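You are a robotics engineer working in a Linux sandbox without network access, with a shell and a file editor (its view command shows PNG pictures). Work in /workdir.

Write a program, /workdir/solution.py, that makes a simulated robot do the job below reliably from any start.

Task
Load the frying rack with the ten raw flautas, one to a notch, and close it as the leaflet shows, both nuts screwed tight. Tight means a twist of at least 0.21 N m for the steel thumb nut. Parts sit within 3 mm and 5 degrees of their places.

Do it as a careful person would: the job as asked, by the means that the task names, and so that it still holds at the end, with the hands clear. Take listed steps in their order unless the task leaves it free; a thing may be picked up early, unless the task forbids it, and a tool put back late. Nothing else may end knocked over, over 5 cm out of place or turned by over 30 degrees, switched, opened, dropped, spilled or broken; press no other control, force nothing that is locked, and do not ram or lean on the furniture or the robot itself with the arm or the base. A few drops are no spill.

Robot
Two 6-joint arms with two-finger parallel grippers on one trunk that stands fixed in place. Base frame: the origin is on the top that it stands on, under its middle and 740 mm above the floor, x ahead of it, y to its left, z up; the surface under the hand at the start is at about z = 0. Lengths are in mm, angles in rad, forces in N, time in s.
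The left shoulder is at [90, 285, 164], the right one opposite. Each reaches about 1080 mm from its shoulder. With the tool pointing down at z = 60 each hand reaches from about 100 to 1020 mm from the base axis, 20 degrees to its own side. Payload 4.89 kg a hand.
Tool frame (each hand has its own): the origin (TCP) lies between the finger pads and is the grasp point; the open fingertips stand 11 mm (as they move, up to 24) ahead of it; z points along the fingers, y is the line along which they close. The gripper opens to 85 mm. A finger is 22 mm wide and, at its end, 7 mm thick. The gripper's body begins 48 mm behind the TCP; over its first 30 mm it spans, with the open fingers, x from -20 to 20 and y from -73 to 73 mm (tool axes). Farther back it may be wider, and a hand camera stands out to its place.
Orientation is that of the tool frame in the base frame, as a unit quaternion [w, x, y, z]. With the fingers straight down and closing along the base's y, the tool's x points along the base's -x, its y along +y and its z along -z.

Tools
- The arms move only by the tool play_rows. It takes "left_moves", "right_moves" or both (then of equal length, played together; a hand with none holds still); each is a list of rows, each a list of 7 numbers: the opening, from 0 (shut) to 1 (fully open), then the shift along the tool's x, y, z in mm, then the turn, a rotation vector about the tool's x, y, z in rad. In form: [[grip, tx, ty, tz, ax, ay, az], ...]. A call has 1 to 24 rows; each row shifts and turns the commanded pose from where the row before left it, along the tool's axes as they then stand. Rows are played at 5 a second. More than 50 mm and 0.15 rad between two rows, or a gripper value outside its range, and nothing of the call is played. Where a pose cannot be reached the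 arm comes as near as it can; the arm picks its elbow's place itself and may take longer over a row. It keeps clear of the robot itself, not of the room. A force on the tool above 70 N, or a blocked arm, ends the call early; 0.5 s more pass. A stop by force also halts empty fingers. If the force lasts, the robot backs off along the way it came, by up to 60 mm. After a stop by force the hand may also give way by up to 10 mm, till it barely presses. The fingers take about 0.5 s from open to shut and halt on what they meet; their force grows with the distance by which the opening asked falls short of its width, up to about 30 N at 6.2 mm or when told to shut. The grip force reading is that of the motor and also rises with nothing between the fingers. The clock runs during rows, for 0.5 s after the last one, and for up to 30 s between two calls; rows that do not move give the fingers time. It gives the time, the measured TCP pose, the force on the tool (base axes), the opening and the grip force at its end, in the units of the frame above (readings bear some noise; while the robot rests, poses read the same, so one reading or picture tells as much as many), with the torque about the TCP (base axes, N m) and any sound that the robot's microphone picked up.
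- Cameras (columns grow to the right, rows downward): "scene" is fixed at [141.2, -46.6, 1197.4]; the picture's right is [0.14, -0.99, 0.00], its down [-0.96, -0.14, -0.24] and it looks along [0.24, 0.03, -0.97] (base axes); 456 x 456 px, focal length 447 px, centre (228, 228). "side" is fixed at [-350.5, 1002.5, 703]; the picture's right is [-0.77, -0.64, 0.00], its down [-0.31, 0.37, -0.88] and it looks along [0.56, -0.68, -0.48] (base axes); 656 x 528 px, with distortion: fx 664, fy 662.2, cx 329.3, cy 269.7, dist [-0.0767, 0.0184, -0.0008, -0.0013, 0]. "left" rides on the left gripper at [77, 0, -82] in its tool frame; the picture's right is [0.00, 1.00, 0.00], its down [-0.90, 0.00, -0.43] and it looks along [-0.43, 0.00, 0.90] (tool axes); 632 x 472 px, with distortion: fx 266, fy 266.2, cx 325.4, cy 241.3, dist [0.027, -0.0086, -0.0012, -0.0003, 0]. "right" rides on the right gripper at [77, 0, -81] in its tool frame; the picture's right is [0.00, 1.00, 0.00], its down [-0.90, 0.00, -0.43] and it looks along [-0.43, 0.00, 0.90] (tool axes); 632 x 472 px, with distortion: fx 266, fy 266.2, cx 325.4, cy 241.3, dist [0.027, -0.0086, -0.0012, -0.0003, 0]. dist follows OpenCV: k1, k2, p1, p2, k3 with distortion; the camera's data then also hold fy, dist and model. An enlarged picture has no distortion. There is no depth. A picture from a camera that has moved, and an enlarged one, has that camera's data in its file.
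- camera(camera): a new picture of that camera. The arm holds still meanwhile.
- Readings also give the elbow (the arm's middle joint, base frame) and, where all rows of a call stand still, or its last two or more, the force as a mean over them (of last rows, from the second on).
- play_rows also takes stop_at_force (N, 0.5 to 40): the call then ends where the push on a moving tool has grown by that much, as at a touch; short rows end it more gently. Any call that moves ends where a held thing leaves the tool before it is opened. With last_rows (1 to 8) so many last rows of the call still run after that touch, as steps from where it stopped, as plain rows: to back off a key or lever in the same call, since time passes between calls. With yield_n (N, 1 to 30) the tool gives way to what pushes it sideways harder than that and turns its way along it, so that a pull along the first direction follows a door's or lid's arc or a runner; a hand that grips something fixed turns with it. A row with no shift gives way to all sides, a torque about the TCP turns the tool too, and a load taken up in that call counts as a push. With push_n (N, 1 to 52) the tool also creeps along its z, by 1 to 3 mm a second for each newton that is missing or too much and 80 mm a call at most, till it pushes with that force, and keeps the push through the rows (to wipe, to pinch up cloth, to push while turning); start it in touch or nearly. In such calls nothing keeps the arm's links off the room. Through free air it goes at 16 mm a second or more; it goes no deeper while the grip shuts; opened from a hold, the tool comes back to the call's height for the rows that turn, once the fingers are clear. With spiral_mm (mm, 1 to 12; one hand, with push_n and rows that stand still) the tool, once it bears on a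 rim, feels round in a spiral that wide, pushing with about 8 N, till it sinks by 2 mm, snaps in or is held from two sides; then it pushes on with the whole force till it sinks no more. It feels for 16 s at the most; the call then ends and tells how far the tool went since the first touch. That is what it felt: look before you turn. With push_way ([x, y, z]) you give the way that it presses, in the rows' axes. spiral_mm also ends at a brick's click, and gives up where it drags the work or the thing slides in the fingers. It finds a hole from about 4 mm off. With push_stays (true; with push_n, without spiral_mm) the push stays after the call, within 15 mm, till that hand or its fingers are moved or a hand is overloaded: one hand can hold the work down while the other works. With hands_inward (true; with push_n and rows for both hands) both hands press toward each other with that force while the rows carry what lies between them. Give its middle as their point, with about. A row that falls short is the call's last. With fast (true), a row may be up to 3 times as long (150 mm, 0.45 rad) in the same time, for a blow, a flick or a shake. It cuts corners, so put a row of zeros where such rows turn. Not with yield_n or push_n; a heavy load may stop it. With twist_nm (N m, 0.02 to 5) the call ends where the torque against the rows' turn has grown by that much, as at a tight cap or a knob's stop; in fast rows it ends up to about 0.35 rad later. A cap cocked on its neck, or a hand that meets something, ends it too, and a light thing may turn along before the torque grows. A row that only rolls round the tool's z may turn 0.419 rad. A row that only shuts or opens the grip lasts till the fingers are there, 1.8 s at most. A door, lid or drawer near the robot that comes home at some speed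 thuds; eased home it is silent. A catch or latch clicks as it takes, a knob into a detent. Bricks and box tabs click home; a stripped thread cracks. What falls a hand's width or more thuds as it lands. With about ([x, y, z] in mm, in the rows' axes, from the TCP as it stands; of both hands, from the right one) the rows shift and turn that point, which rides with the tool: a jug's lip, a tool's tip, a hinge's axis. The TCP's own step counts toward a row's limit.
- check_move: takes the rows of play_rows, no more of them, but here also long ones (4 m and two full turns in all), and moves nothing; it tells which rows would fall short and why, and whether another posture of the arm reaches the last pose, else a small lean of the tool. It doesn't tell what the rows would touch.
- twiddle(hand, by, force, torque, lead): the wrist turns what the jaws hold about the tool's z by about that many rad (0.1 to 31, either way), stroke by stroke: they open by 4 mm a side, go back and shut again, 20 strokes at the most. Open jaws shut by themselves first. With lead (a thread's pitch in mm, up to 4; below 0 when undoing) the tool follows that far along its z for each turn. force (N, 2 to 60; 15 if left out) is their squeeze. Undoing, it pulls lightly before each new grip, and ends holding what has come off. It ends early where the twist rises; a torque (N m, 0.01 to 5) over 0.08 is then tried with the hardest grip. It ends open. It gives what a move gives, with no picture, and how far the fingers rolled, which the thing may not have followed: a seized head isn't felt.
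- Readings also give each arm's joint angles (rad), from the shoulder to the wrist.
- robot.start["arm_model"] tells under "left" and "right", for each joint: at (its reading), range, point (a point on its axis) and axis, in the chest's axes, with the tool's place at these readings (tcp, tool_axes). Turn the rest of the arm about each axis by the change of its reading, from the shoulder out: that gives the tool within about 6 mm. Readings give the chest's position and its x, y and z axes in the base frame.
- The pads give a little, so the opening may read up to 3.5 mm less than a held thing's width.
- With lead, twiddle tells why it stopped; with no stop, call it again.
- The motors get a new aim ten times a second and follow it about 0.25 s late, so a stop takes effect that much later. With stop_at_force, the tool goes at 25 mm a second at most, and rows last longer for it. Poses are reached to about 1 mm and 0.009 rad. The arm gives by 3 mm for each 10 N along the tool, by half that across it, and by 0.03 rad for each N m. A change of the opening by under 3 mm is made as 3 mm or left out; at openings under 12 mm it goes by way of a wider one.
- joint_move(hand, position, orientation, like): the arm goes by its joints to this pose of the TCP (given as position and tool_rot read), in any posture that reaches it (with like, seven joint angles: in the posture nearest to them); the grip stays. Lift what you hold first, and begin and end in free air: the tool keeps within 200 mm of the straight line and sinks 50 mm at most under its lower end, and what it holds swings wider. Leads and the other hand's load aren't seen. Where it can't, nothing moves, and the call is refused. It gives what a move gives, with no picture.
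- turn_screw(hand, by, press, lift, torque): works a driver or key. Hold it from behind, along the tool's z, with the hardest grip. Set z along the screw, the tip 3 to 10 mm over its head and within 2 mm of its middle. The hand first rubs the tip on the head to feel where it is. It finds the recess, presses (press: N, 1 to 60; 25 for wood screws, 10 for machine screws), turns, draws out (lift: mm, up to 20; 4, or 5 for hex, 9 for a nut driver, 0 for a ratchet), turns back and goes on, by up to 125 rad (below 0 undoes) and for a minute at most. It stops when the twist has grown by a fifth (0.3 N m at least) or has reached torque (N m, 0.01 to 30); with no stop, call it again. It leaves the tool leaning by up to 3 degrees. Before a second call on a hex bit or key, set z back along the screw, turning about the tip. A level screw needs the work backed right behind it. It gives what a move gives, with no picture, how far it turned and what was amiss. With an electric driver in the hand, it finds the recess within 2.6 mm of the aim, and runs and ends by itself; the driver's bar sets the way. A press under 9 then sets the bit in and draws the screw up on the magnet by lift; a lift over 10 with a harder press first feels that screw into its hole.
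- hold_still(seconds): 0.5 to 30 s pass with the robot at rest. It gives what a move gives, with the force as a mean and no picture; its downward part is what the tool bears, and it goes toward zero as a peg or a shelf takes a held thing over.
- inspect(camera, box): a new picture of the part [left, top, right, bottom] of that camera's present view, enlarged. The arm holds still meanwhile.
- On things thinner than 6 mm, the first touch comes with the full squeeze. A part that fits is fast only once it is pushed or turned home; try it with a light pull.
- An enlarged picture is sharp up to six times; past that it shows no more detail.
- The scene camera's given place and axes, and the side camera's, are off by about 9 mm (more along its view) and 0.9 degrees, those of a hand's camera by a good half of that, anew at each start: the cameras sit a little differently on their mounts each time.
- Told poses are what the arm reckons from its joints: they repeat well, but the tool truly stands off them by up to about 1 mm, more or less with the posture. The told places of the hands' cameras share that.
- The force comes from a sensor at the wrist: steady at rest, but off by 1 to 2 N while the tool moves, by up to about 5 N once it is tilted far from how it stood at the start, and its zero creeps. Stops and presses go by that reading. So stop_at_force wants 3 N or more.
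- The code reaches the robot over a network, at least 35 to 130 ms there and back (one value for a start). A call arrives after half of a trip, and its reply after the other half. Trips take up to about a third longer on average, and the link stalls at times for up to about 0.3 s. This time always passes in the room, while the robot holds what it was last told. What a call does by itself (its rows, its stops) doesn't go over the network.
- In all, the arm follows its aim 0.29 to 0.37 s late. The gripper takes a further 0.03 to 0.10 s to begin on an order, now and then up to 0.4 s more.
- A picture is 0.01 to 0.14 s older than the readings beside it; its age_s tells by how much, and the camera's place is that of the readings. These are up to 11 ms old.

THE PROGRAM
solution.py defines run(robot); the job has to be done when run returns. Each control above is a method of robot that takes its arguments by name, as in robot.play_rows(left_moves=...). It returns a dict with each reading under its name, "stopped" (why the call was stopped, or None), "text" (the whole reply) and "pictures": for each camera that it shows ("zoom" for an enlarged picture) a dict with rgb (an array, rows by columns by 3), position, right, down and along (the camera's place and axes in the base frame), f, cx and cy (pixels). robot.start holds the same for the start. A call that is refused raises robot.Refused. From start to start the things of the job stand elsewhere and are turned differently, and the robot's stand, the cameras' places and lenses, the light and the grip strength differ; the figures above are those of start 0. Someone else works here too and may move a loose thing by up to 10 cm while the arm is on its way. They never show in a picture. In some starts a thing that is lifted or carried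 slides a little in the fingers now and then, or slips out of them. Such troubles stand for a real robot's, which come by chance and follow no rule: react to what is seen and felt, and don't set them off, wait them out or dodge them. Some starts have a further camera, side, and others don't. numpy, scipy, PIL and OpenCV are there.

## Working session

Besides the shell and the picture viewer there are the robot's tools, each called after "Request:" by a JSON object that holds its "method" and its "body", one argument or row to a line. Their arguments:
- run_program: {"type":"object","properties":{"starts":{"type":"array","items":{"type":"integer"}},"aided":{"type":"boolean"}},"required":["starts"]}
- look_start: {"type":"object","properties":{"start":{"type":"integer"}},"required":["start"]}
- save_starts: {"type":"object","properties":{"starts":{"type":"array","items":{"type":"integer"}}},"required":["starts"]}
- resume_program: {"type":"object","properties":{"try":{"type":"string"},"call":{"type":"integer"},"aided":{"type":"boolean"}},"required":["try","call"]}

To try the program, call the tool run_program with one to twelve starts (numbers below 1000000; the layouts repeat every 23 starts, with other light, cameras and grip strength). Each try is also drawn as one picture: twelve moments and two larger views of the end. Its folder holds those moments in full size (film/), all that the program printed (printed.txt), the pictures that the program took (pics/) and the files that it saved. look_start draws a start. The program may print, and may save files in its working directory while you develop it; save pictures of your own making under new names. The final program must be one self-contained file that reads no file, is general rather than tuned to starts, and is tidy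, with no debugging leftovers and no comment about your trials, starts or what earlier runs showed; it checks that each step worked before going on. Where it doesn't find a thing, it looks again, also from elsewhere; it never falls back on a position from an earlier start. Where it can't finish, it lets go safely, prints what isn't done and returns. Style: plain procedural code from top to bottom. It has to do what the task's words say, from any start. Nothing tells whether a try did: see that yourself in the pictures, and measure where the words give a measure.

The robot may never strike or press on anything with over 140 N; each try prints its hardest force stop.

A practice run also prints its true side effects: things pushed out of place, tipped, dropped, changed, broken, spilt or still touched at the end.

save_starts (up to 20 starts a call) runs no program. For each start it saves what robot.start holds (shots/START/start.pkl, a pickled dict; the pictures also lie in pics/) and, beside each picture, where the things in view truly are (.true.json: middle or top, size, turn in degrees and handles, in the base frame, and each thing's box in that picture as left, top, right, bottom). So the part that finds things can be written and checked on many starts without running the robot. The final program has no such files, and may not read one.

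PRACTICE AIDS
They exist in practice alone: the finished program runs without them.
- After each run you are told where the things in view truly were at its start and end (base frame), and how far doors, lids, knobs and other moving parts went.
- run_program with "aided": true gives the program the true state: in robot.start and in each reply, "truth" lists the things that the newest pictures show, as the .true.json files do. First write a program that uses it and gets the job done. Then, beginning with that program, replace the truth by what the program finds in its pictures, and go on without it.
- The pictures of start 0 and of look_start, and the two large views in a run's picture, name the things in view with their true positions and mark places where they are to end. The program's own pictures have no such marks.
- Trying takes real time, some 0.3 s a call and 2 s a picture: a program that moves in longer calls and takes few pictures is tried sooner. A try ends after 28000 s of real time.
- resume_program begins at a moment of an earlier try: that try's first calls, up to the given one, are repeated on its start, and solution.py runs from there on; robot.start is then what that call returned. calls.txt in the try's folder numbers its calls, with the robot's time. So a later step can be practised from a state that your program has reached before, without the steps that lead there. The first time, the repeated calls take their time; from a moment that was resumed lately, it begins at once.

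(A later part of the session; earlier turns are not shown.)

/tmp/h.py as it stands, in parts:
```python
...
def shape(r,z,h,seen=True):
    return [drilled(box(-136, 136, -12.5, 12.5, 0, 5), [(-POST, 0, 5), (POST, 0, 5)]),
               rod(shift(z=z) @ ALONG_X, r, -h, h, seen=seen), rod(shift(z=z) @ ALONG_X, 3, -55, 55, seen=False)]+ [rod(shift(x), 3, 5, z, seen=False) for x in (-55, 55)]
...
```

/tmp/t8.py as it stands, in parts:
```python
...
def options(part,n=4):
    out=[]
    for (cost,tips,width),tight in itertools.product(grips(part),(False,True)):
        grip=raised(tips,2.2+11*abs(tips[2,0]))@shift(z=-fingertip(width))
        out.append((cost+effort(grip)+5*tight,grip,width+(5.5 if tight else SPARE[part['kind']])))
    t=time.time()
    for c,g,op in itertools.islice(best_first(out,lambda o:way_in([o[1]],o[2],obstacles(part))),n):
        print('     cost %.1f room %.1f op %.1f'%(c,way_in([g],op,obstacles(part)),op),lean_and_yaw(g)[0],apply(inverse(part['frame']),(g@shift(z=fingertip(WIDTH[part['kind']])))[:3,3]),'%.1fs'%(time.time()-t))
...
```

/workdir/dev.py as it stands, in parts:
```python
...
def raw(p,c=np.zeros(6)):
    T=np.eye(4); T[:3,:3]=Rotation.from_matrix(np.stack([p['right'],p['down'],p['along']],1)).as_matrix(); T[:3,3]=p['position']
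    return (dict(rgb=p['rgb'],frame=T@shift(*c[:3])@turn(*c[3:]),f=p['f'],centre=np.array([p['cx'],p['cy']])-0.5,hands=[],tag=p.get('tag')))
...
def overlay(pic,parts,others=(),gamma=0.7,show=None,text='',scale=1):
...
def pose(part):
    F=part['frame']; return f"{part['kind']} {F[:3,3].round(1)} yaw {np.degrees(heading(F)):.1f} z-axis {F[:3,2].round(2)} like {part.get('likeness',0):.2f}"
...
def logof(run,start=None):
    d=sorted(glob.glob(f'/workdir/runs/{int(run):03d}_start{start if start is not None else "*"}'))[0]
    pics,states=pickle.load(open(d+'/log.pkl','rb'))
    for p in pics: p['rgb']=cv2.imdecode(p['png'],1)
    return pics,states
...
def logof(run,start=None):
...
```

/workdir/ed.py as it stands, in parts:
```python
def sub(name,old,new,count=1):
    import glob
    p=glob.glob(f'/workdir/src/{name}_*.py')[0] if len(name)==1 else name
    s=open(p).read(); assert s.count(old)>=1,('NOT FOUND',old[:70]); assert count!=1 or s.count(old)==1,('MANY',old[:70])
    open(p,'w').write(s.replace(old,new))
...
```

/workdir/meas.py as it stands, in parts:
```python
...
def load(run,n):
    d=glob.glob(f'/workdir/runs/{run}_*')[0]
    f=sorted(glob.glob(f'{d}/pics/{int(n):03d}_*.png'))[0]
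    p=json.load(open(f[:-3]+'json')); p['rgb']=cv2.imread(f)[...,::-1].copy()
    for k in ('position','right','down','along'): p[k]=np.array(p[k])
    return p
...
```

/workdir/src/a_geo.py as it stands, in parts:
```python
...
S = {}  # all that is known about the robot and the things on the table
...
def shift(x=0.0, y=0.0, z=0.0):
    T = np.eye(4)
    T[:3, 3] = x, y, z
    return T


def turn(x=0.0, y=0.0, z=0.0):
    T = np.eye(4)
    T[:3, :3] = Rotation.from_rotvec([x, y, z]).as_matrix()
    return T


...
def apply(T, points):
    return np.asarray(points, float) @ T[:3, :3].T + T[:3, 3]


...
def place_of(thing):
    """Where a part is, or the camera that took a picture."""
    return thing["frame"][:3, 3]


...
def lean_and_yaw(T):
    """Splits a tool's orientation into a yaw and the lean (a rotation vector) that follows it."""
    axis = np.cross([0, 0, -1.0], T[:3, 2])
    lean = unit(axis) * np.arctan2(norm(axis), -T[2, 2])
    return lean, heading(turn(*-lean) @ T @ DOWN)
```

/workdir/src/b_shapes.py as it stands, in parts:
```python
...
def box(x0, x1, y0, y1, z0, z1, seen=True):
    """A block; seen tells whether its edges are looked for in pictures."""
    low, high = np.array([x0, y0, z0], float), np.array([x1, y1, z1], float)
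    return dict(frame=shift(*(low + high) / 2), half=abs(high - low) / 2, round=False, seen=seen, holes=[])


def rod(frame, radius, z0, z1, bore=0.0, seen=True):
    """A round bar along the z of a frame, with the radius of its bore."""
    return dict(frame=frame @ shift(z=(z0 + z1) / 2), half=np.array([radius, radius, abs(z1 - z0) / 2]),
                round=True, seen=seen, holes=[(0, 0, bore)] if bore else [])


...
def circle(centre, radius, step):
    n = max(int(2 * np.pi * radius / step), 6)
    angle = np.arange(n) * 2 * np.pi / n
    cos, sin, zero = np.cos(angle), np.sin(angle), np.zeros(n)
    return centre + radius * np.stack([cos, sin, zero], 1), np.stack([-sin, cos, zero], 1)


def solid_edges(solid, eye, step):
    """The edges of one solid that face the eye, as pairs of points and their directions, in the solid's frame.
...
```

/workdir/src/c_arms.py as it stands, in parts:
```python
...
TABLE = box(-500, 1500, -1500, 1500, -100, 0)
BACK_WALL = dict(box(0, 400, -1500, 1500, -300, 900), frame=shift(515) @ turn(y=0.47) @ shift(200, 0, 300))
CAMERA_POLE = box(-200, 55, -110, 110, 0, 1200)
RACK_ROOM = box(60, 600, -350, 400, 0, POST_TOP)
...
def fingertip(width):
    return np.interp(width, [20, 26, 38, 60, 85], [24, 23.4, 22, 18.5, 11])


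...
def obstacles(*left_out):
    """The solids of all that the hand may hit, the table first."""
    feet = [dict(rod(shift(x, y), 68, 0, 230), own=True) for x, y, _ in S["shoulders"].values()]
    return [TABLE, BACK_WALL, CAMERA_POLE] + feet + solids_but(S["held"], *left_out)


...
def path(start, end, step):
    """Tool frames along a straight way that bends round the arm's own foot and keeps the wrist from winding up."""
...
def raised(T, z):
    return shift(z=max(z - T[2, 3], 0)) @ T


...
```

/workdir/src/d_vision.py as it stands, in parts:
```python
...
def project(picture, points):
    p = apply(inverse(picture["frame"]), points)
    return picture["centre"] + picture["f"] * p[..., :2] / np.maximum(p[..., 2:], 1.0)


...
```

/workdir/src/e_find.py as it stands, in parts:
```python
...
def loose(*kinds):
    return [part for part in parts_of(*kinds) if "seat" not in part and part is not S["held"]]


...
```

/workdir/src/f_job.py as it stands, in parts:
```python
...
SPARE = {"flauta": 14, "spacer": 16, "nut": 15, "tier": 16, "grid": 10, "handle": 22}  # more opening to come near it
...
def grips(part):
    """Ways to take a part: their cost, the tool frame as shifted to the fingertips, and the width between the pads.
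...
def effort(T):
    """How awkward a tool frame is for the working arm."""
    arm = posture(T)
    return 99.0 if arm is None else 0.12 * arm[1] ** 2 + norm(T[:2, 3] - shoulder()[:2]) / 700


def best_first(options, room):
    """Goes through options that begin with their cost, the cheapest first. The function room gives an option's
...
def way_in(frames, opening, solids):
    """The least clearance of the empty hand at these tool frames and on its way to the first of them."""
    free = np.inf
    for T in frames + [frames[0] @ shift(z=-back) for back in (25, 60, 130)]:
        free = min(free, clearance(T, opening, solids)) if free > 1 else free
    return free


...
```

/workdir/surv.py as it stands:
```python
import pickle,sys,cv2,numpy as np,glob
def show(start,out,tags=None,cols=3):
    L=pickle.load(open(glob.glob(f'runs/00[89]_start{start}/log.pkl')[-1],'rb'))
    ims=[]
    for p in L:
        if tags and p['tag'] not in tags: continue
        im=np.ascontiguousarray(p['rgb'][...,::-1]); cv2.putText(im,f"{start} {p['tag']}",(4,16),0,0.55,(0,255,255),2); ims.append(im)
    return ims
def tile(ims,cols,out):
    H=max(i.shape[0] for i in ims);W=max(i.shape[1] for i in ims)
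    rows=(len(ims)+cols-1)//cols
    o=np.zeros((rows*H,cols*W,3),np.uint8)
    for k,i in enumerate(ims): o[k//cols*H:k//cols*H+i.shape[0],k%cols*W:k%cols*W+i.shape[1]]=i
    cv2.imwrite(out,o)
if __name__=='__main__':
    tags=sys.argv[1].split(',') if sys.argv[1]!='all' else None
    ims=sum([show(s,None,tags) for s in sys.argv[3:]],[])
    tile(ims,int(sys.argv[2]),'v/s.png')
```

```bash
cd /workdir && cat dev.py | head -120; cat show.py; cat lg.sh br.sh resm.py; cat hooks.py; ls; ls runs 2>/dev/null | tail -30
```

```text
"""offline helpers: exec the modules, load pictures, draw overlays"""
import glob,pickle,sys,time
for f in sorted(glob.glob('/workdir/src/[a-y]_*.py')): exec(compile(open(f).read(),f,'exec'))
from surv import tile
np.set_printoptions(precision=2,suppress=True,linewidth=170)
def raw(p,c=np.zeros(6)):
    T=np.eye(4); T[:3,:3]=Rotation.from_matrix(np.stack([p['right'],p['down'],p['along']],1)).as_matrix(); T[:3,3]=p['position']
    return (dict(rgb=p['rgb'],frame=T@shift(*c[:3])@turn(*c[3:]),f=p['f'],centre=np.array([p['cx'],p['cy']])-0.5,hands=[],tag=p.get('tag')))
def survey_pics(start):
    return {p['tag']:p for p in pickle.load(open(sorted(glob.glob(f'/workdir/runs/00[89]_start{start}/log.pkl'))[-1],'rb'))}
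def overlay(pic,parts,others=(),gamma=0.7,show=None,text='',scale=1):
    im=np.ascontiguousarray((255*(pic['rgb'][...,::-1]/255.)**gamma).astype(np.uint8))
    if scale!=1: im=cv2.resize(im,None,fx=scale,fy=scale,interpolation=cv2.INTER_CUBIC)
    P=lambda q: tuple(int(round(v)) for v in (q+0.5)*scale-0.5)
    if show:
        for q in edges(pic,dict(parts[0],kind=show) if parts else dict(kind=show,frame=shift(*centre_of(pic))))['pixels']: u,v=P(q); im[min(v,im.shape[0]-1),min(u,im.shape[1]-1)]=(255,255,0)
    for part in parts:
        pts,w=seen_outline(pic,part,others)
        if not len(pts): continue
        m=match(pic,part,pts,w)[1]; ok=abs(m)<1.7*leeway(pic,part)
        for q,o in zip(project(pic,pts),ok): cv2.circle(im,P(q),1,(0,255,0) if o else (255,0,255),-1)
        cv2.putText(im,f"{part['kind'][:3]} {likeness(pic,part,others):.2f}",P(project(pic,part['frame'][:3,3])+[12,-12]),0,0.45,(0,255,255),1)
    cv2.putText(im,text,(4,16),0,0.55,(0,255,255),2)
    return im
def pose(part):
    F=part['frame']; return f"{part['kind']} {F[:3,3].round(1)} yaw {np.degrees(heading(F)):.1f} z-axis {F[:3,2].round(2)} like {part.get('likeness',0):.2f}"
def calibrated(s,run='010'):
    r,LOG=pickle.load(open(f'/workdir/runs/{run}_start{s}/log.pkl','rb')); cal=pickle.load(open(f'/workdir/v/cal{s}.pkl','rb'))
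    out=[]
    for p in LOG:
        x=cal[p['hand']]; out.append(dict(p,frame=p['tool']@CAMERA@shift(*x[:3])@turn(*x[3:6])))
    return dict(r,frame=flat(*cal['right'][6:10])),out
def centre_of(p,z=0): return on_level(p,np.array([315.5,235.5]),z)
def logof(run,start=None):
    d=sorted(glob.glob(f'/workdir/runs/{int(run):03d}_start{start if start is not None else "*"}'))[0]
    pics,states=pickle.load(open(d+'/log.pkl','rb'))
    for p in pics: p['rgb']=cv2.imdecode(p['png'],1)
    return pics,states
def enter(p):
    S.clear(); S.update(pickle.loads(pickle.dumps(p['state']))); return p
def ortho(p,F,u0,u1,v0,v1,res,grid=10,gamma=0.8):
    """rectify onto the x-y plane of frame F (x to the right, y up)"""
    X,Y=np.meshgrid(np.arange(u0,u1,res),np.arange(v1,v0,-res))
    uv=project(p,apply(F,np.stack([X,Y,0*X],-1).reshape(-1,3))).reshape(*X.shape,2).astype(np.float32)
    im=cv2.remap(np.ascontiguousarray((255*(p['rgb'][...,::-1]/255.)**gamma).astype(np.uint8)),uv[...,0],uv[...,1],cv2.INTER_CUBIC)
    for x in np.arange(np.ceil(u0/grid)*grid,u1,grid):
        for y in np.arange(np.ceil(v0/grid)*grid,v1,grid): cv2.circle(im,(int(round((x-u0)/res)),int(round((v1-y)/res))),1,(0,255,0),-1)
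        if round(x/grid)%2==0: cv2.putText(im,'%d'%x,(int((x-u0)/res)-8,12),0,0.4,(0,255,255),1)
    for y in np.arange(np.ceil(v0/grid)*grid,v1,grid):
        if round(y/grid)%2==0: cv2.putText(im,'%d'%y,(0,int((v1-y)/res)+4),0,0.4,(0,255,255),1)
    return im
class Lazy:
    """the pictures of a try, loaded one at a time"""
    def __init__(self,d): self.d=d; self.n=len(glob.glob(d+'/[0-9]*.pkl'))
    def __len__(self): return self.n
    def __getitem__(self,i):
        if isinstance(i,slice): return (self[k] for k in range(*i.indices(self.n)))
        if i>=self.n: raise IndexError
        p=pickle.load(open(f'{self.d}/{i%self.n}.pkl','rb')); p['rgb']=cv2.imdecode(p.pop('png'),1); return p
def logof(run,start=None):
    import os
    d=sorted(glob.glob(f'/workdir/runs/{int(run):03d}_start{start if start is not None else "*"}'))[0]
    c='/tmp/cache/'+d.split('/')[-1]
    if not os.path.exists(c+'/states.pkl'):
        os.makedirs(c,exist_ok=True); pics,states=pickle.load(open(d+'/log.pkl','rb'))
        for i,p in enumerate(pics): pickle.dump(p,open(f'{c}/{i}.pkl','wb'))
        pickle.dump(states,open(c+'/states.pkl','wb')); del pics
    return Lazy(c),pickle.load(open(c+'/states.pkl','rb'))
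def enter(p):
    S.clear(); S.update(pickle.loads(pickle.dumps(p['state']))); S.setdefault('to seek',set()); S.setdefault('not found',[]); S.setdefault('searches',0); return p
def add_board(x,y,yaw): S['parts'].append(dict(kind='board',frame=flat(x,y,0,np.radians(yaw))))
"""show.py run start cols n n n...  -> v/s.png with the state AFTER each picture (next picture's state) overlaid; suffix r = raw"""
exec(open('/workdir/dev.py').read())
run,start,cols,*ns=sys.argv[1:]
pics,states=logof(run,start); ims=[]
for n in ns:
    p=pics[int(n.rstrip('r'))]; enter(p)
    if n.endswith('r'): ims.append(overlay(p,[],text=n)); continue
    im=None; parts=[q for q in S['parts'] if in_view(p,project(p,place_of(q)),-150)]
    im=overlay(p,[],text=n)
    for q in parts:
        oth=solids_but(q); pts,w=seen_outline(p,q,oth)
        if len(pts)<3: continue
        ok=abs(match(p,q,pts,w)[1])<1.7*leeway(p,q)
        for uv,o in zip(project(p,pts),ok): cv2.circle(im,tuple(int(round(v)) for v in uv),1,(0,255,0) if o else (255,0,255),-1)
    ims.append(im)
tile(ims,int(cols),'v/s.png')
#!/bin/bash
# lg.sh run start [from to]
f=$(ls -d /workdir/runs/$(printf %03d $1)_start$2)/log.txt
sed -E 's/ t=[0-9]+ w=[0-9]+\] +/] /; s/ +/ /g; s/\[ /[/g; s/ z\[0\. 0\. 1\.\]//g' $f | cut -c1-${W:-190} | sed -n "${3:-1},${4:-\$}p"
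#!/bin/bash
# br.sh run start fromcall tocall
W=${W:-185} ./lg.sh $1 $2 | awk -v a=$3 -v b=$4 '{n=substr($1,2)+0} n>=a&&n<=b' | grep -vE "${X:-travel|sits -> True|follow_rack|look_at|back_off|put_in F|choose_seat}" | sed -E 's/ M\[[^]]*\]//; s/ err\[[^]]*\]//; s/ kept .*//'
"""resm.py go.py run:start:call ...: builds solution.py that resumes with whichever saved state fits robot.start"""
import sys,pickle,glob,base64,zlib,subprocess,os
import numpy as np
table=[]
for arg in sys.argv[2:]:
    run,start,call=arg.split(':')
    d=glob.glob(f'/workdir/runs/{int(run):03d}_start{start}')[0]
    c='/tmp/cache/'+d.split('/')[-1]+'/states.pkl'
    states=pickle.load(open(c,'rb')) if os.path.exists(c) else pickle.load(open(d+'/log.pkl','rb'))[1]
    st=states[int(call)]; st.setdefault('homes',[]); st.setdefault('setbacks',0); st.setdefault('to seek',set()); st.setdefault('not found',[]); st.setdefault('searches',0)
    table.append((st['aim'][st['hand']][:3,3].round(1).tolist(),st['hand'],int(call),base64.b64encode(zlib.compress(pickle.dumps(st))).decode()))
    print(arg,table[-1][:3],st['to seek'],len(st['homes']),[(p['kind'],p['frame'][:3,3].round()) for p in st['parts'] if 'seat' not in p and p['kind'] in('tier','grid','handle')])
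open('/tmp/resume.py','w').write(open(sys.argv[1]).read()+f'''
def main(robot):
    spot, hand, n, packed = min({table!r}, key=lambda e: norm(np.array(robot.start[e[1] + "_position"]) - e[0]))
    resume(robot, packed)
    DEV["calls"] = n
    DEV["limit"] = n + 160
    go()
''')
subprocess.run(['python3','/workdir/build.py','hooks.py','/tmp/resume.py'],cwd='/workdir')
# ======== development hooks (not part of the final program)
import base64, pickle, time, traceback, zlib
np.set_printoptions(precision=2, suppress=True, linewidth=200)
DEV = dict(calls=0, pics=[], states={}, depth=0, log=open("log.txt", "w"), t0=time.time())
def say(*a):
    print("[%d t=%.0f w=%.0f]" % (DEV["calls"], S.get("reading", {}).get("t", 0), time.time() - DEV["t0"]), "  " * DEV["depth"], *a, file=DEV["log"], flush=True)
def brief(v):
    if isinstance(v, dict) and "kind" in v:
        F = v["frame"]
        return "%s%s yaw%.1f z%s L%.2f" % (v["kind"], F[:3, 3].round(1), np.degrees(heading(F)), F[:3, 2].round(3), v.get("likeness", 0))
    if isinstance(v, dict) and "rgb" in v: return "pic%s" % v.get("n")
    if isinstance(v, np.ndarray) and v.shape == (4, 4):
        lean, yaw = lean_and_yaw(v)
        return "T%s yaw%.2f lean%s" % (v[:3, 3].round(1), yaw, lean[:2].round(3)) if v[2, 2] < 0 else "F%s" % v[:3, 3].round(1)
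    if isinstance(v, (list, tuple)): return "[" + ", ".join(brief(x) for x in v[:3]) + ("..%d" % len(v) if len(v) > 3 else "") + "]"
    if callable(v): return "fn"
    if isinstance(v, (float, np.floating)): return "%.2f" % v
    return str(v)[:60]
def logged(name, after=None, enter=True):
    inner = globals()[name]
    def wrapper(*a, **k):
        if enter: say(name, *map(brief, a))
        DEV["depth"] += 1
        try:
            r = inner(*a, **k)
        except Exception as e:
            DEV["depth"] -= 1; say(name, "raised", type(e).__name__, e); raise
        DEV["depth"] -= 1
        if after: say(name, "->", after(r, *a))
        return r
    globals()[name] = wrapper
def snapshot():
    return pickle.loads(pickle.dumps({k: v for k, v in S.items() if k not in ("robot", "reading", "lens")}))
_call, _shoot, _fill, _run, _fit, _likeness = call, shoot, work_on, run, fit, likeness
DEV["fits"] = []
def fit(*a, **k):
    r = _fit(*a, **k); DEV["fits"] = DEV["fits"][-3:] + [r]; return r
def likeness(picture, part, *a):
    r = _likeness(picture, part, *a)
    if "play" in part: DEV["L"] = r
    return r
def call(name, **k):
    DEV["calls"] += 1
    if DEV["calls"] > DEV.get("limit", 1600): raise RuntimeError("call limit")
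    r = _call(name, **k)
    if name in ("twiddle",) or "spiral_mm" in k or "push_n" in k: say(name, {a: b for a, b in k.items() if "moves" not in a and a != "hand"}, {a: b for a, b in r.items() if not a.startswith(("left_", "right_", "chest")) and a not in ("text", "t", "pictures")}, tool()[:3, 3], reading("force"), reading("wrist_torque"), reading("width"))
    elif r.get("stopped"): "changed by as much" in r["stopped"] or say("STOP", r["stopped"][:200], tool()[:3, 3], reading("force"))
    for key in r:
        if "fall short" in key and DEV.get("verbose"): say(r[key][-170:])
        if "sound" in key or "hear" in key: say("SOUND", key, r[key])
    return r
def shoot(*a):
    p = _shoot(*a); p["n"] = len(DEV["pics"])
    DEV["pics"].append(dict({k: p[k] for k in ("tool", "frame", "f", "centre", "hands", "n")}, png=cv2.imencode(".png", p["rgb"])[1], state=snapshot(), call=DEV["calls"], width=float(reading("width"))))
    return p
def work_on(kind, seat, *a):
    DEV["states"][DEV["calls"]] = snapshot(); say("==== FILL", kind, seat[:3, 3])
    _fill(kind, seat, *a)
state = lambda r, *a: "%s at %s F%s M%s w%.1f g%.1f" % (r, tool()[:3, 3].round(1), reading("force"), reading("wrist_torque"), reading("width"), reading("grip_force"))
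logged("find_rack", lambda r: brief(S["rack"]))
logged("calibrate", lambda r: "%s %s %s" % (S["mount"][S["hand"]][:3, 3], 1000 * rotvec(S["mount"][S["hand"]]), brief(S["rack"])))
logged("look_at", lambda r, *a: "%s %s" % (brief(r), a[0]), False)
logged("candidates", lambda r, p, k, s, l, *a: "%s %s: %s" % (k, l, " ".join("%s%.2f" % (place_of(q).round(), q["likeness"]) for q in sorted(r, key=lambda q: -q["likeness"])[:12])), False)
logged("choose_grip", lambda r, *a: S["hand"] + " " + brief(r), False)
_note = note
def note(part, *a):
    k = len(DEV["pics"]); r = _note(part, *a)
    if len(DEV["pics"]) > k: say("note", brief(part), "->", r, [brief(f) for f in DEV["fits"][-2:]])
    return r
logged("refit", lambda r, part, pics, s: "%s %s %s" % (r, brief(pics), brief(part)), False)
logged("follow_rack", lambda r, p, *s: "%s %s L%.2f" % (brief(p), brief(S["rack"])[:-19], DEV["L"]), False)
logged("look_in_hand", lambda r, p: "%s %s %s rot%s kept %.2f slid %.2f %s" % (r, brief(p), S["held"]["in hand"][:3, 3], (1000 * S["held"]["in hand"][:3, 2]).round(), DEV["fits"][-2]["likeness"], DEV["fits"][-1]["likeness"], (inverse(tool()) @ DEV["fits"][-1]["frame"])[:3, 3]), False)
logged("choose_seat", lambda r, *a: brief(r), False)
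logged("feel", lambda r, *a: "%s err%s" % (state(r), tool()[:3, 3] - a[0][:3, 3]), False)
logged("set_opening", lambda r, *a: "%s %s" % (a[0], state(r)), False)
logged("sits", lambda r, p, s: "%s %s L%.2f %s" % (r, p["kind"], s["likeness"], (inverse(p["frame"]) @ s["frame"])[:3, 3]), False)
logged("screw_on", lambda r, n: "rise %.1f stopped %s tight %s L%.2f" % (n["rise"], n["stopped"], n.get("tight"), DEV["fits"][-1]["likeness"]), False)
logged("slide_down", lambda r, seat, *a: "height %.1f" % height_over(seat), False)
_play = play
def play(frames, **k):
    r = _play(frames, **k)
    if len(frames) == 11 and not k and norm(frames[0][:3, 3] - frames[-1][:3, 3]) < 0.01: say("rub", state(r), tool()[:3, 3] - frames[-1][:3, 3])
    return r
logged("travel", lambda r, g: brief(g), False)
for _n in ("drag", "set_down", "back_off", "forget", "put_in"): logged(_n)
def run(robot):
    try:
        main(robot) if "main" in globals() else _run(robot)
    except Exception:
        say(traceback.format_exc()); print(traceback.format_exc()[-600:])
    for part in S["parts"]: say("END", brief(part), "seated" if "seat" in part else "")
    DEV["states"][DEV["calls"]] = snapshot()
    pickle.dump((DEV["pics"], DEV["states"]), open("log.pkl", "wb"))
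def resume(robot, packed):
    S.update(pickle.loads(zlib.decompress(base64.b64decode(packed))), robot=robot, reading=robot.start)
    S["lens"] = {h: dict(rgb=np.zeros((472, 632, 3)), f=266.0, cx=325.4, cy=241.3) for h in SIDE}
bird.py
br.sh
build.py
cal1.py
dev.py
ed.py
hooks.py
lg.sh
meas.py
mont.py
ortho.py
pics
res.py
resm.py
runs
shots
show.py
solution.py
src
src_old1
src_old10
src_old11
src_old2
src_old3
src_old4
src_old5
src_old6
src_old7
src_old8
src_old9
start0
stress.py
surv.py
truth.py
v
xlib.py
042_start228
042_start229
042_start234
043_start224
044_start230
044_start231
044_start232
044_start233
044_start235
044_start236
044_start237
044_start238
044_start239
044_start240
044_start241
044_start242
045_start238
046_start238
047_start243
047_start244
047_start245
047_start246
047_start247
047_start248
047_start249
047_start250
047_start251
047_start252
047_start253
047_start254
```

View /workdir/start0/pics/000_side.png

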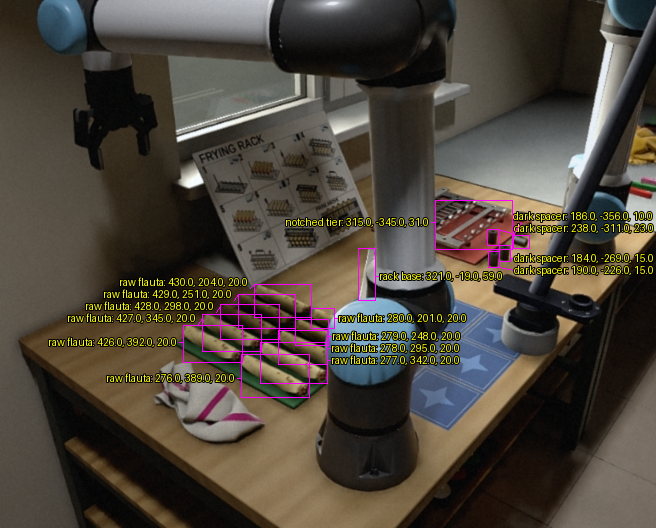

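```bash
cd /workdir && W=260 ./lg.sh 47 245 | awk '{n=substr($1,2)+0} n>=500&&n<=575' | cut -c1-230 | head -80; python3 - <<'E'
import cv2
im=cv2.imread('shots/0/pics/000_side.png') if __import__('os').path.exists('shots/0/pics/000_side.png') else None
print(None if im is None else im.shape)
import glob; print(glob.glob('shots/0/*'), glob.glob('shots/0/pics/*'))
E
```

```text
[501] travel -> T[125.4 -99.9 100.1] yaw0.09 lean[-0.07 0.72]
[502] look_at -> pic105 [22.49 -109.04 14.93]
[502] candidates -> spacer 0.9259142823986206: [22. -109. 14.]0.94 [12. -113. 10.]0.44 [25. -114. 10.]0.42
[502] candidates -> spacer 30.925914282398622: [22. -109. 14.]0.94
[502] note spacer[22.5 -109. 14.9] yaw0.0 L0.90 -> True ['spacer[24.3 -109.5 16.4] yaw-0.0 z[-0.08 0.03 1. ] L0.61', 'spacer[23.3 -108.1 15.8] yaw-0.1 z[-0.03 -0.07 1. ] L0.75']
[503] choose_grip -> right [spacer[184. -168.9 9.9] yaw-5.2 z[1. -0.09 0. ] L0.79, T[195.5 -169.9 27.7] yaw3.05 lean[0.06 0.66], 22]
[506] travel -> T[274.8 -177.2 130.4] yaw3.05 lean[0.06 0.66]
[507] refit -> True [pic106] spacer[183.2 -168.9 9.5] yaw-5.7 z[0.99 -0.1 0. ] L0.91
[508] feel -> False at [221.4 -172.6 62. ] F[1.4 -0.7 1.2] M[0.07 0. -0.01] w38.1 g0.1 err[-0.69 0.16 -0.9 ]
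[509] refit -> True [pic106, pic107] spacer[183.6 -169.1 9.8] yaw-5.8 z[0.99 -0.1 0. ] L0.85
[511] feel -> False at [194.2 -170.4 27.3] F[1.4 -0.5 0.8] M[0.06 0.04 0.01] w38.1 g0.1 err[-0.83 -0.14 -0.38]
[512] set_opening -> 0 None at [194.3 -170.4 27.4] F[1.2 -0.8 1.7] M[0.08 -0.06 -0.02] w20.4 g35.8
[514] choose_seat -> [F[-122. 0. 66.5], 12]
[514] put_in F[-122. 0. 66.5] 12
[517] travel -> T[246.2 -2.4 182.8] yaw0.53 lean[-0.46 0.79]
[518] follow_rack -> pic108 base[347.6 20.6 0.5] yaw15. L0.82
[518] look_in_hand -> True pic108 [2.16 0.11 20.4 ] rot[787. 0. -617.] kept 0.88 slid 0.89 [2.24 0.11 20.32]
[519] feel -> False at [245. -2.5 153.1] F[1.2 -0.8 -0.8] M[0.14 0.05 -0.12] w20.4 g35.4 err[0.05 0.27 -0.3 ]
[520] follow_rack -> pic109 base[347.7 20.4 0.5] yaw15. L0.92
[520] look_in_hand -> True pic109 [2.1 0.17 20.32] rot[788. 0. -616.] kept 0.88 slid 0.88 [2.1 0.17 20.32]
[522] feel -> False at [244.8 -3.6 141.3] F[1.5 -0.7 -0.2] M[0.15 0.02 -0.13] w20.4 g35.8 err[-0.2 -0.57 -0.06]
[523] feel -> False at [245. -3.2 137.4] F[1.4 -0.8 -0.5] M[0.13 0.04 -0.12] w20.4 g36.1 err[-0. -0.17 0.04]
[524] feel -> False at [245. -3.5 118.6] F[1.3 -0.6 -0.8] M[0.1 0.06 -0.11] w20.4 g36.0 err[-0. -0.47 -0.26]
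[525] feel -> False at [245.5 -3.2 114.4] F[1.4 -0.7 -0.6] M[0.14 0.07 -0.14] w20.4 g35.8 err[0.5 -0.17 0.04]
[526] feel -> False at [245.3 -3. 110.9] F[1.3 -0.8 -0.4] M[0.15 0.02 -0.12] w20.4 g36.0 err[0.3 0.03 0.04]
[527] feel -> False at [245.3 -3.2 90. ] F[1.1 -0.6 -0.7] M[0.12 0.03 -0.09] w20.4 g35.4 err[0.3 -0.17 0.14]
[527] slide_down -> height 12.1
[528] set_opening -> 30 None at [245.4 -3.2 90. ] F[1.5 -0.5 0. ] M[0.11 0.06 -0.1 ] w29.6 g0.1
[529] ==== FILL spacer [122. 0. 66.5]
[530] follow_rack -> pic110 base[348.1 20.1 0.5] yaw15. L0.95
[530] sits -> True spacer L0.84 [-0.05 -0.08 -0.33]
[530] ==== FILL spacer [122. 0. 66.5]
[532] travel -> T[430. -480. 330.] yaw0.00 lean[0. -0.]
[532] choose_grip -> left None
[532] drag spacer[22.1 -109. 14.4] yaw0.2 L0.89
[532] forget spacer[22.1 -109. 14.4] yaw0.2 L0.89
[533] set_opening -> 0 None at [431.1 -479.2 330.6] F[-0.5 0.3 0.6] M[-0.06 -0.1 0.03] w0.0 g29.3
[534] set_opening -> 0 None at [430. 480.7 329.6] F[0.2 0.4 -0.7] M[-0.05 0.03 0. ] w0.0 g27.2
[534] back_off
[534] ==== FILL spacer [122. 0. 66.5]
[538] travel -> T[171.4 -193.3 283.3] yaw-0.81 lean[0.33 0.31]
[539] look_at -> pic111 [90. -109.04 0. ]
[539] candidates -> spacer 0: [23. -109. 15.]0.96 [-55. -188. 11.]0.57 [262. -60. 26.]0.49 [77. -295. 11.]0.49 [262. -60. 26.]0.48 [-55. -160. 11.]0.47 [15. -110. 10.]0.43 [26. -111. 11.]0.41 [92. -268. 11.]0.35 [37. -3. 12.]0.34
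[541] look_at -> None [23.19 -109.14 14.75]
[546] travel -> T[127.6 -112.3 95.8] yaw-0.04 lean[0.03 0.72]
[547] look_at -> pic112 [23.19 -109.14 14.75]
[547] candidates -> spacer 0.7546118752289388: [22. -109. 14.]0.85 [16. -105. 11.]0.34
[547] candidates -> spacer 30.75461187522894: [22. -109. 14.]0.85
[547] note spacer[23.2 -109.1 14.8] yaw0.1 L0.96 -> True ['spacer[24.5 -109.5 14.8] yaw-0.1 z[-0.09 0.03 1. ] L0.53', 'spacer[22.8 -108.9 14.5] yaw0.5 z[0. -0.01 1. ] L0.84']
[549] travel -> T[430. 480. 330.] yaw0.00 lean[0. -0.]
[549] choose_grip -> left None
[549] drag spacer[22.8 -109. 14.5] yaw0.2 L0.84
[549] forget spacer[22.8 -109. 14.5] yaw0.2 L0.84
[550] set_opening -> 0 None at [431.2 -479.2 330.5] F[-0.4 0.4 0.6] M[-0.06 -0.09 0.02] w0.0 g29.3
[551] set_opening -> 0 None at [429.2 480.8 329.1] F[-0.3 1.5 -0.6] M[-0.22 -0.03 -0.02] w0.0 g27.9
[551] back_off
[551] ==== FILL spacer [122. 0. 66.5]
[555] travel -> T[171.4 -193.3 283.3] yaw-0.81 lean[0.33 0.31]
[556] look_at -> pic113 [90. -108.97 0. ]
[556] candidates -> spacer 0: [23. -109. 15.]0.96 [-55. -188. 11.]0.57 [94. -266. 10.]0.48 [-55. -160. 11.]0.48 [265. -66. 26.]0.45 [261. -60. 30.]0.45 [14. -109. 11.]0.40 [37. -2. 12.]0.34
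[558] look_at -> None [23.02 -109.06 14.61]
[563] travel -> T[127.4 -112.2 95.7] yaw-0.04 lean[0.03 0.72]
[564] look_at -> pic114 [23.02 -109.06 14.61]
[564] candidates -> spacer 0.6054599096549182: [22. -109. 14.]0.81 [16. -105. 11.]0.31
[564] candidates -> spacer 30.60545990965492: [23. -109. 14.]0.81
[564] note spacer[23. -109.1 14.6] yaw0.0 L0.96 -> True ['spacer[24. -109.5 15.5] yaw0.0 z[-0.04 0.02 1. ] L0.71', 'spacer[24.2 -108.3 15.7] yaw-0.2 z[-0.06 -0.06 1. ] L0.62']
[566] travel -> T[430. 480. 330.] yaw0.00 lean[0. -0.]
[566] choose_grip -> left None
[566] drag spacer[22.9 -109.1 14.6] yaw0.2 L0.82
[566] forget spacer[22.9 -109.1 14.6] yaw0.2 L0.82
[567] set_opening -> 0 None at [431.1 -479.2 330.6] F[-0.3 0.3 0.8] M[-0.06 -0.07 0.04] w0.0 g29.1
[568] set_opening -> 0 None at [430. 479.3 329.8] F[-0.2 0.8 -0.7] M[-0.1 -0.01 -0.01] w0.0 g27.6
[568] back_off
[568] ==== FILL spacer [122. 0. 66.5]
[571] travel -> T[235.2 -298.7 304.1] yaw0.60 lean[-0.14 0.21]
[572] look_at -> pic115 [190. -330. 0.]
[572] candidates -> spacer 0: [102. -371. 10.]0.31 [102. -371. 11.]0.31
[572] candidates -> spacer 55: [112. -379. 10.]0.34
[575] travel -> T[210.7 -206. 282.3] yaw1.40 lean[-0.48 0.08]
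(528, 656, 3)
['shots/0/start.pkl', 'shots/0/pics'] ['shots/0/pics/000_scene.png', 'shots/0/pics/000_left.json', 'shots/0/pics/000_left.png', 'shots/0/pics/000_side.true.json', 'shots/0/pics/000_scene.json', 'shots/0/pics/000_scene.true.json', 'shots/0/pics/000_right.true.json', 'shots/0/pics/000_right.png', 'shots/0/pics/000_left.true.json', 'shots/0/pics/000_side.json', 'shots/0/pics/000_right.json', 'shots/0/pics/000_side.png']
```

```bash
cd /workdir && cat > /tmp/pole.py <<'E'
exec(open('/workdir/dev.py').read())
import json
ims=[]
for s in range(26):
    try: st=pickle.load(open(f'/workdir/shots/{s}/start.pkl','rb'))
    except Exception as e: continue
    if 'side' not in st['pictures']: continue
    p=st['pictures']['side']
    q=raw(p); uv=project(q,np.array([0,0,60.]))
    print(s,np.round(p['position']),uv.round(), np.round(st['pictures']['scene']['position']))
    u,v=uv.astype(int)
    if not (0<u<656 and 0<v<528): continue
    im=np.ascontiguousarray((255*(p['rgb'][...,::-1]/255.)**0.6).astype(np.uint8))
    im=cv2.copyMakeBorder(im,200,200,200,200,cv2.BORDER_CONSTANT)[v+200-140:v+200+70,u+200-105:u+200+105]
    im=cv2.resize(im,None,fx=1.6,fy=1.6,interpolation=cv2.INTER_CUBIC); cv2.putText(im,str(s),(4,16),0,0.55,(0,255,255),2)
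    ims.append(im)
tile(ims[:12],4,'v/s.png')
E
python3 /tmp/pole.py
```

```text
0 [-350. 1002.  703.] [537. 318.] [ 141.  -47. 1197.]
1 [ -100. -1243.   509.] [112. 311.] [  79.  254. 1090.]
2 [-991. 1820.  678.] [443. 308.] [ 130.   26. 1156.]
3 [  -0. -820.  540.] [ 90. 325.] [  70.  -35. 1153.]
4 [ -29. -811.  428.] [ 36. 333.] [  35.  -58. 1130.]
5 [ 265. -863.  508.] [127. 293.] [   9. -140. 1111.]
6 [332. 963. 545.] [499. 257.] [  47.  251. 1121.]
7 [  98. -873.  442.] [110. 310.] [ 126.  -68. 1189.]
8 [ 45. 827. 588.] [534. 294.] [ -45.   -7. 1098.]
9 [ -58. -987.  500.] [117. 270.] [ 218. -488. 1461.]
10 [  75. -831.  452.] [ 93. 319.] [ 377.  418. 1514.]
11 [ 58. 775. 592.] [584. 326.] [ 195.  -37. 1146.]
12 [ -91. -740.  587.] [ 95. 341.] [ -14.  -47. 1118.]
13 [   81. -1021.   415.] [ 78. 281.] [ 246.  -55. 1167.]
14 [ 547. -804.  507.] [192. 246.] [  77.  249. 1109.]
15 [-511. 1087.  479.] [534. 318.] [ 188.  276. 1167.]
16 [117. 797. 533.] [599. 321.] [ 356.  223. 1109.]
17 [-1168.  1645.   524.] [429. 314.] [ 333. -139. 1128.]
18 [-772. 1198.  883.] [467. 320.] [ 148.  276. 1492.]
19 [-440. 1139.  612.] [538. 328.] [ 396.  330. 1516.]
20 [-132. -768.  480.] [128. 347.] [ -30. -102. 1152.]
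21 [  13. -925.  495.] [ 82. 297.] [  66.  164. 1133.]
22 [ -24. -782.  526.] [ 91. 337.] [ 108.  -44. 1131.]
23 [ -155. -1255.   583.] [140. 313.] [ 162.  164. 1509.]
24 [  -2. -924.  443.] [ 62. 310.] [ 216.  -37. 1186.]
25 [ 473. -801.  582.] [185. 258.] [  50.  310. 1165.]
```

View /workdir/v/s.png

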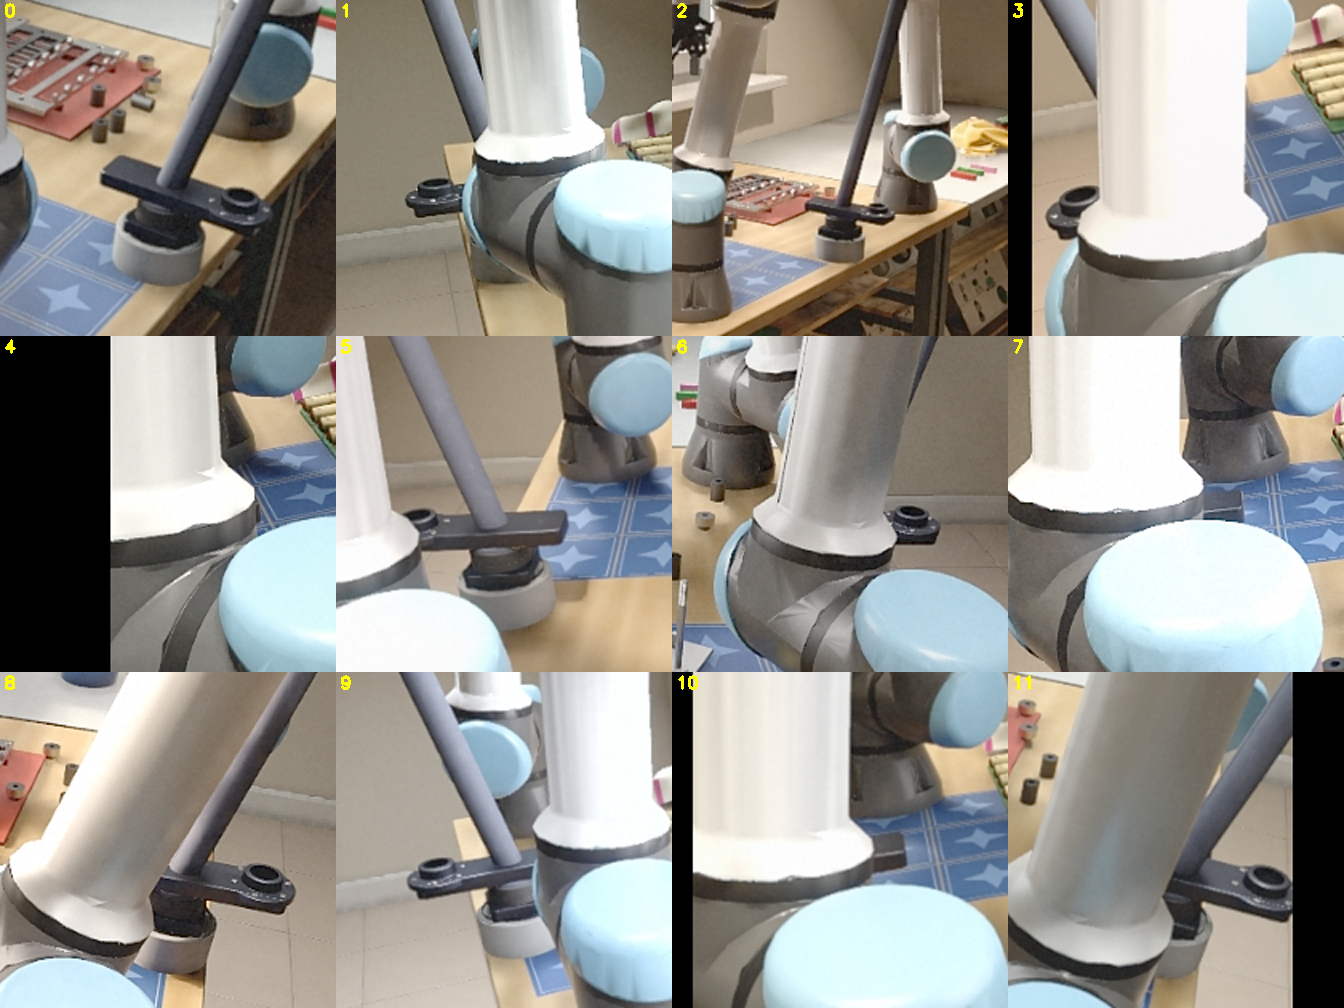

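```bash
cd /workdir && cat > /tmp/pole.py <<'E'
exec(open('/workdir/dev.py').read())
ims=[]
M=[rod(shift(18),50,0,45),box(-122,85,-28,28,90,112),rod(shift(15,0,100)@turn(y=-0.45),16,0,500)]
def draw(im,q,off,k):
    for s in M:
        for P,_ in solid_edges(s,place_of(q),3):
            for uv in project(q,apply(s['frame'],P)):
                cv2.circle(im,tuple(int(v) for v in (uv-off)*k),1,(0,255,0),-1)
for s in (0,2,5,8,9,11):
    st=pickle.load(open(f'/workdir/shots/{s}/start.pkl','rb'))
    p=st['pictures']['side']
    q=raw(p); 
    K=np.array([[p['f'],0,p['cx']],[0,p.get('fy',p['f']),p['cy']],[0,0,1]])
    rgb=cv2.undistort(p['rgb'],K,np.array(p.get('dist',[0]*5),float),None,np.array([[p['f'],0,p['cx']],[0,p['f'],p['cy']],[0,0,1]]))
    uv=project(q,np.array([0,0,60.])); u,v=uv.astype(int)
    im=np.ascontiguousarray((255*(rgb[...,::-1]/255.)**0.6).astype(np.uint8))
    im=cv2.copyMakeBorder(im,200,200,200,200,cv2.BORDER_CONSTANT)[v+200-140:v+200+70,u+200-105:u+200+105]
    im=cv2.resize(im,None,fx=2,fy=2,interpolation=cv2.INTER_CUBIC); cv2.putText(im,str(s),(4,16),0,0.55,(0,255,255),2)
    draw(im,q,np.array([u-105,v-140]),2)
    ims.append(im)
pics,states=logof(47,245)
for n in (104,111,115):
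    p=pics[n]; im=overlay(p,[],text=str(n),gamma=0.55); draw(im,p,np.zeros(2),1); ims.append(cv2.resize(im,(420,314)))
ims=[cv2.copyMakeBorder(i,0,420-i.shape[0],0,0,cv2.BORDER_CONSTANT) for i in ims]
tile(ims,3,'v/s.png')
E
python3 /tmp/pole.py
```

```text
(no output)
```

View /workdir/v/s.png

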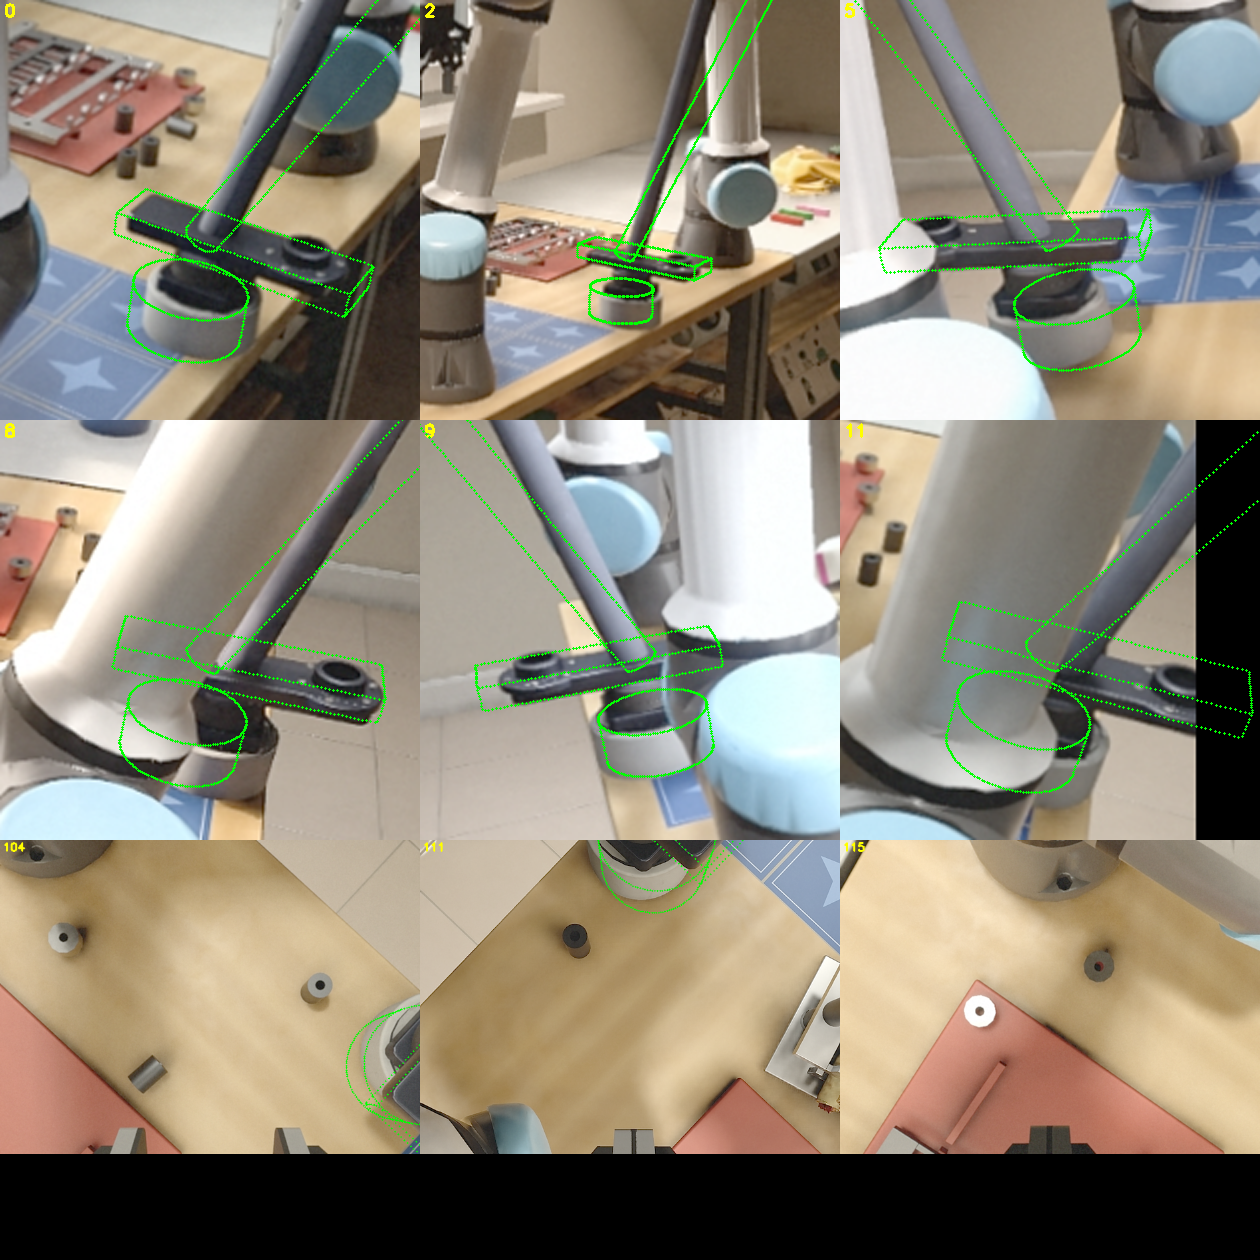

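```bash
cd /workdir && cp -r src src_old12 && python3 - <<'E'
import sys; sys.path.insert(0,'/workdir')
from ed import *
sub('c','CAMERA_POLE = box(-200, 55, -110, 110, 0, 1200)',
 'CAMERA_STAND = [rod(np.eye(4), 58, 0, 90), box(-135, 80, -35, 35, 80, 125), rod(turn(y=-0.25), 55, 100, 1200)]')
sub('c','[TABLE, BACK_WALL, CAMERA_POLE] + feet','[TABLE, BACK_WALL] + CAMERA_STAND + feet')
E
cat ed.py; grep -n CAMERA_POLE src/*.py *.py | grep -v solution
cat > /tmp/t1.py <<'E'
exec(open('/workdir/dev.py').read())
pics,states=logof(47,245)
print(sorted(states)[-12:])
S.update(states[530]); 
part=[p for p in loose('spacer')][0]; print(pose(part))
for hand in ('right','left'):
    S['hand']=hand; options=[]
    for (cost,tips,width),tight in itertools.product(grips(part),(False,True)):
        grip=raised(tips,2.2+11*abs(tips[2,0]))@shift(z=-fingertip(width))
        options.append((cost+effort(grip)+5*tight,part,grip,width,width+(5.5 if tight else SPARE['spacer'])))
    for o in itertools.islice(best_first(options,lambda o: way_in([o[2]],o[4],obstacles(o[1]))),12):
        l,y=lean_and_yaw(o[2]); print(hand,round(o[0],2),o[2][:3,3].round(),l.round(2),round(y,2),o[4],round(way_in([o[2]],o[4],obstacles(o[1])),1))
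E
python3 /tmp/t1.py
```

```text
def sub(name,old,new,count=1):
    import glob
    p=glob.glob(f'/workdir/src/{name}_*.py')[0] if len(name)==1 else name
    s=open(p).read(); assert s.count(old)>=1,('NOT FOUND',old[:70]); assert count!=1 or s.count(old)==1,('MANY',old[:70])
    open(p,'w').write(s.replace(old,new))
def func(name,fn,new):
    """replace a whole top-level function"""
    import glob,re
    p=glob.glob(f'/workdir/src/{name}_*.py')[0]; s=open(p).read()
    m=re.search(r'^def '+fn+r'\(.*?(?=\n\n\n\S|\n*\Z)',s,re.S|re.M); assert m,fn
    open(p,'w').write(s[:m.start()]+new.strip('\n')+s[m.end():])
[494, 529, 530, 534, 551, 568, 596, 613, 630, 658, 675, 692]
spacer [  22.1 -109.    14.4] yaw 0.2 z-axis [0. 0. 1.] like 0.89
right 0.45 [  22. -109.   41.] [ 0. -0.  0.] 1.31 38 12.3
right 0.46 [  22. -109.   41.] [ 0. -0.  0.] 1.57 38 19.2
right 0.49 [  22. -109.   41.] [0. 0. 0.] 1.83 38 19.2
right 0.53 [  22. -109.   41.] [0. 0. 0.] 2.09 38 17.5
right 0.59 [  22. -109.   41.] [0. 0. 0.] 2.36 38 8.3
right 0.45 [  22. -109.   41.] [ 0. -0.  0.] 1.05 38 3.3
right 2.08 [  17. -114.   40.] [ 0.21 -0.21  0.  ] 0.79 38 8.5
right 2.27 [  27. -114.   40.] [0.21 0.21 0.  ] 2.36 38 15.9
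right 2.38 [  28. -113.   40.] [0.15 0.26 0.  ] 2.62 38 15.9
right 2.56 [  33. -112.   38.] [0.13 0.48 0.  ] -0.26 38 12.7
right 2.62 [  32. -115.   38.] [0.25 0.43 0.  ] -0.52 38 13.7
right 2.82 [  17. -114.   40.] [ 0.21 -0.21  0.  ] -2.36 38 8.5
left 2.77 [  25. -120.   38.] [0.48 0.13 0.  ] -1.31 38 13.7
left 2.78 [  22. -120.   38.] [ 0.5 -0.   0. ] -1.57 38 13.7
left 2.78 [  28. -119.   38.] [0.43 0.25 0.  ] -1.05 38 13.7
left 2.79 [  19. -120.   38.] [ 0.48 -0.13  0.  ] -1.83 38 13.7
left 2.79 [  30. -117.   38.] [0.35 0.35 0.  ] -0.79 38 13.7
left 2.8 [  16. -119.   38.] [ 0.43 -0.25  0.  ] -2.09 38 13.7
left 2.81 [  32. -115.   38.] [0.25 0.43 0.  ] -0.52 38 13.7
left 2.85 [  33. -112.   38.] [0.13 0.48 0.  ] -0.26 38 12.7
left 3.06 [  28. -113.   40.] [0.15 0.26 0.  ] 2.62 38 15.9
left 3.18 [  26. -124.   36.] [0.68 0.18 0.  ] -1.31 38 11.7
left 3.18 [  30. -122.   36.] [0.61 0.35 0.  ] -1.05 38 11.7
left 3.18 [  22. -124.   36.] [ 0.7 -0.   0. ] -1.57 38 11.7
```

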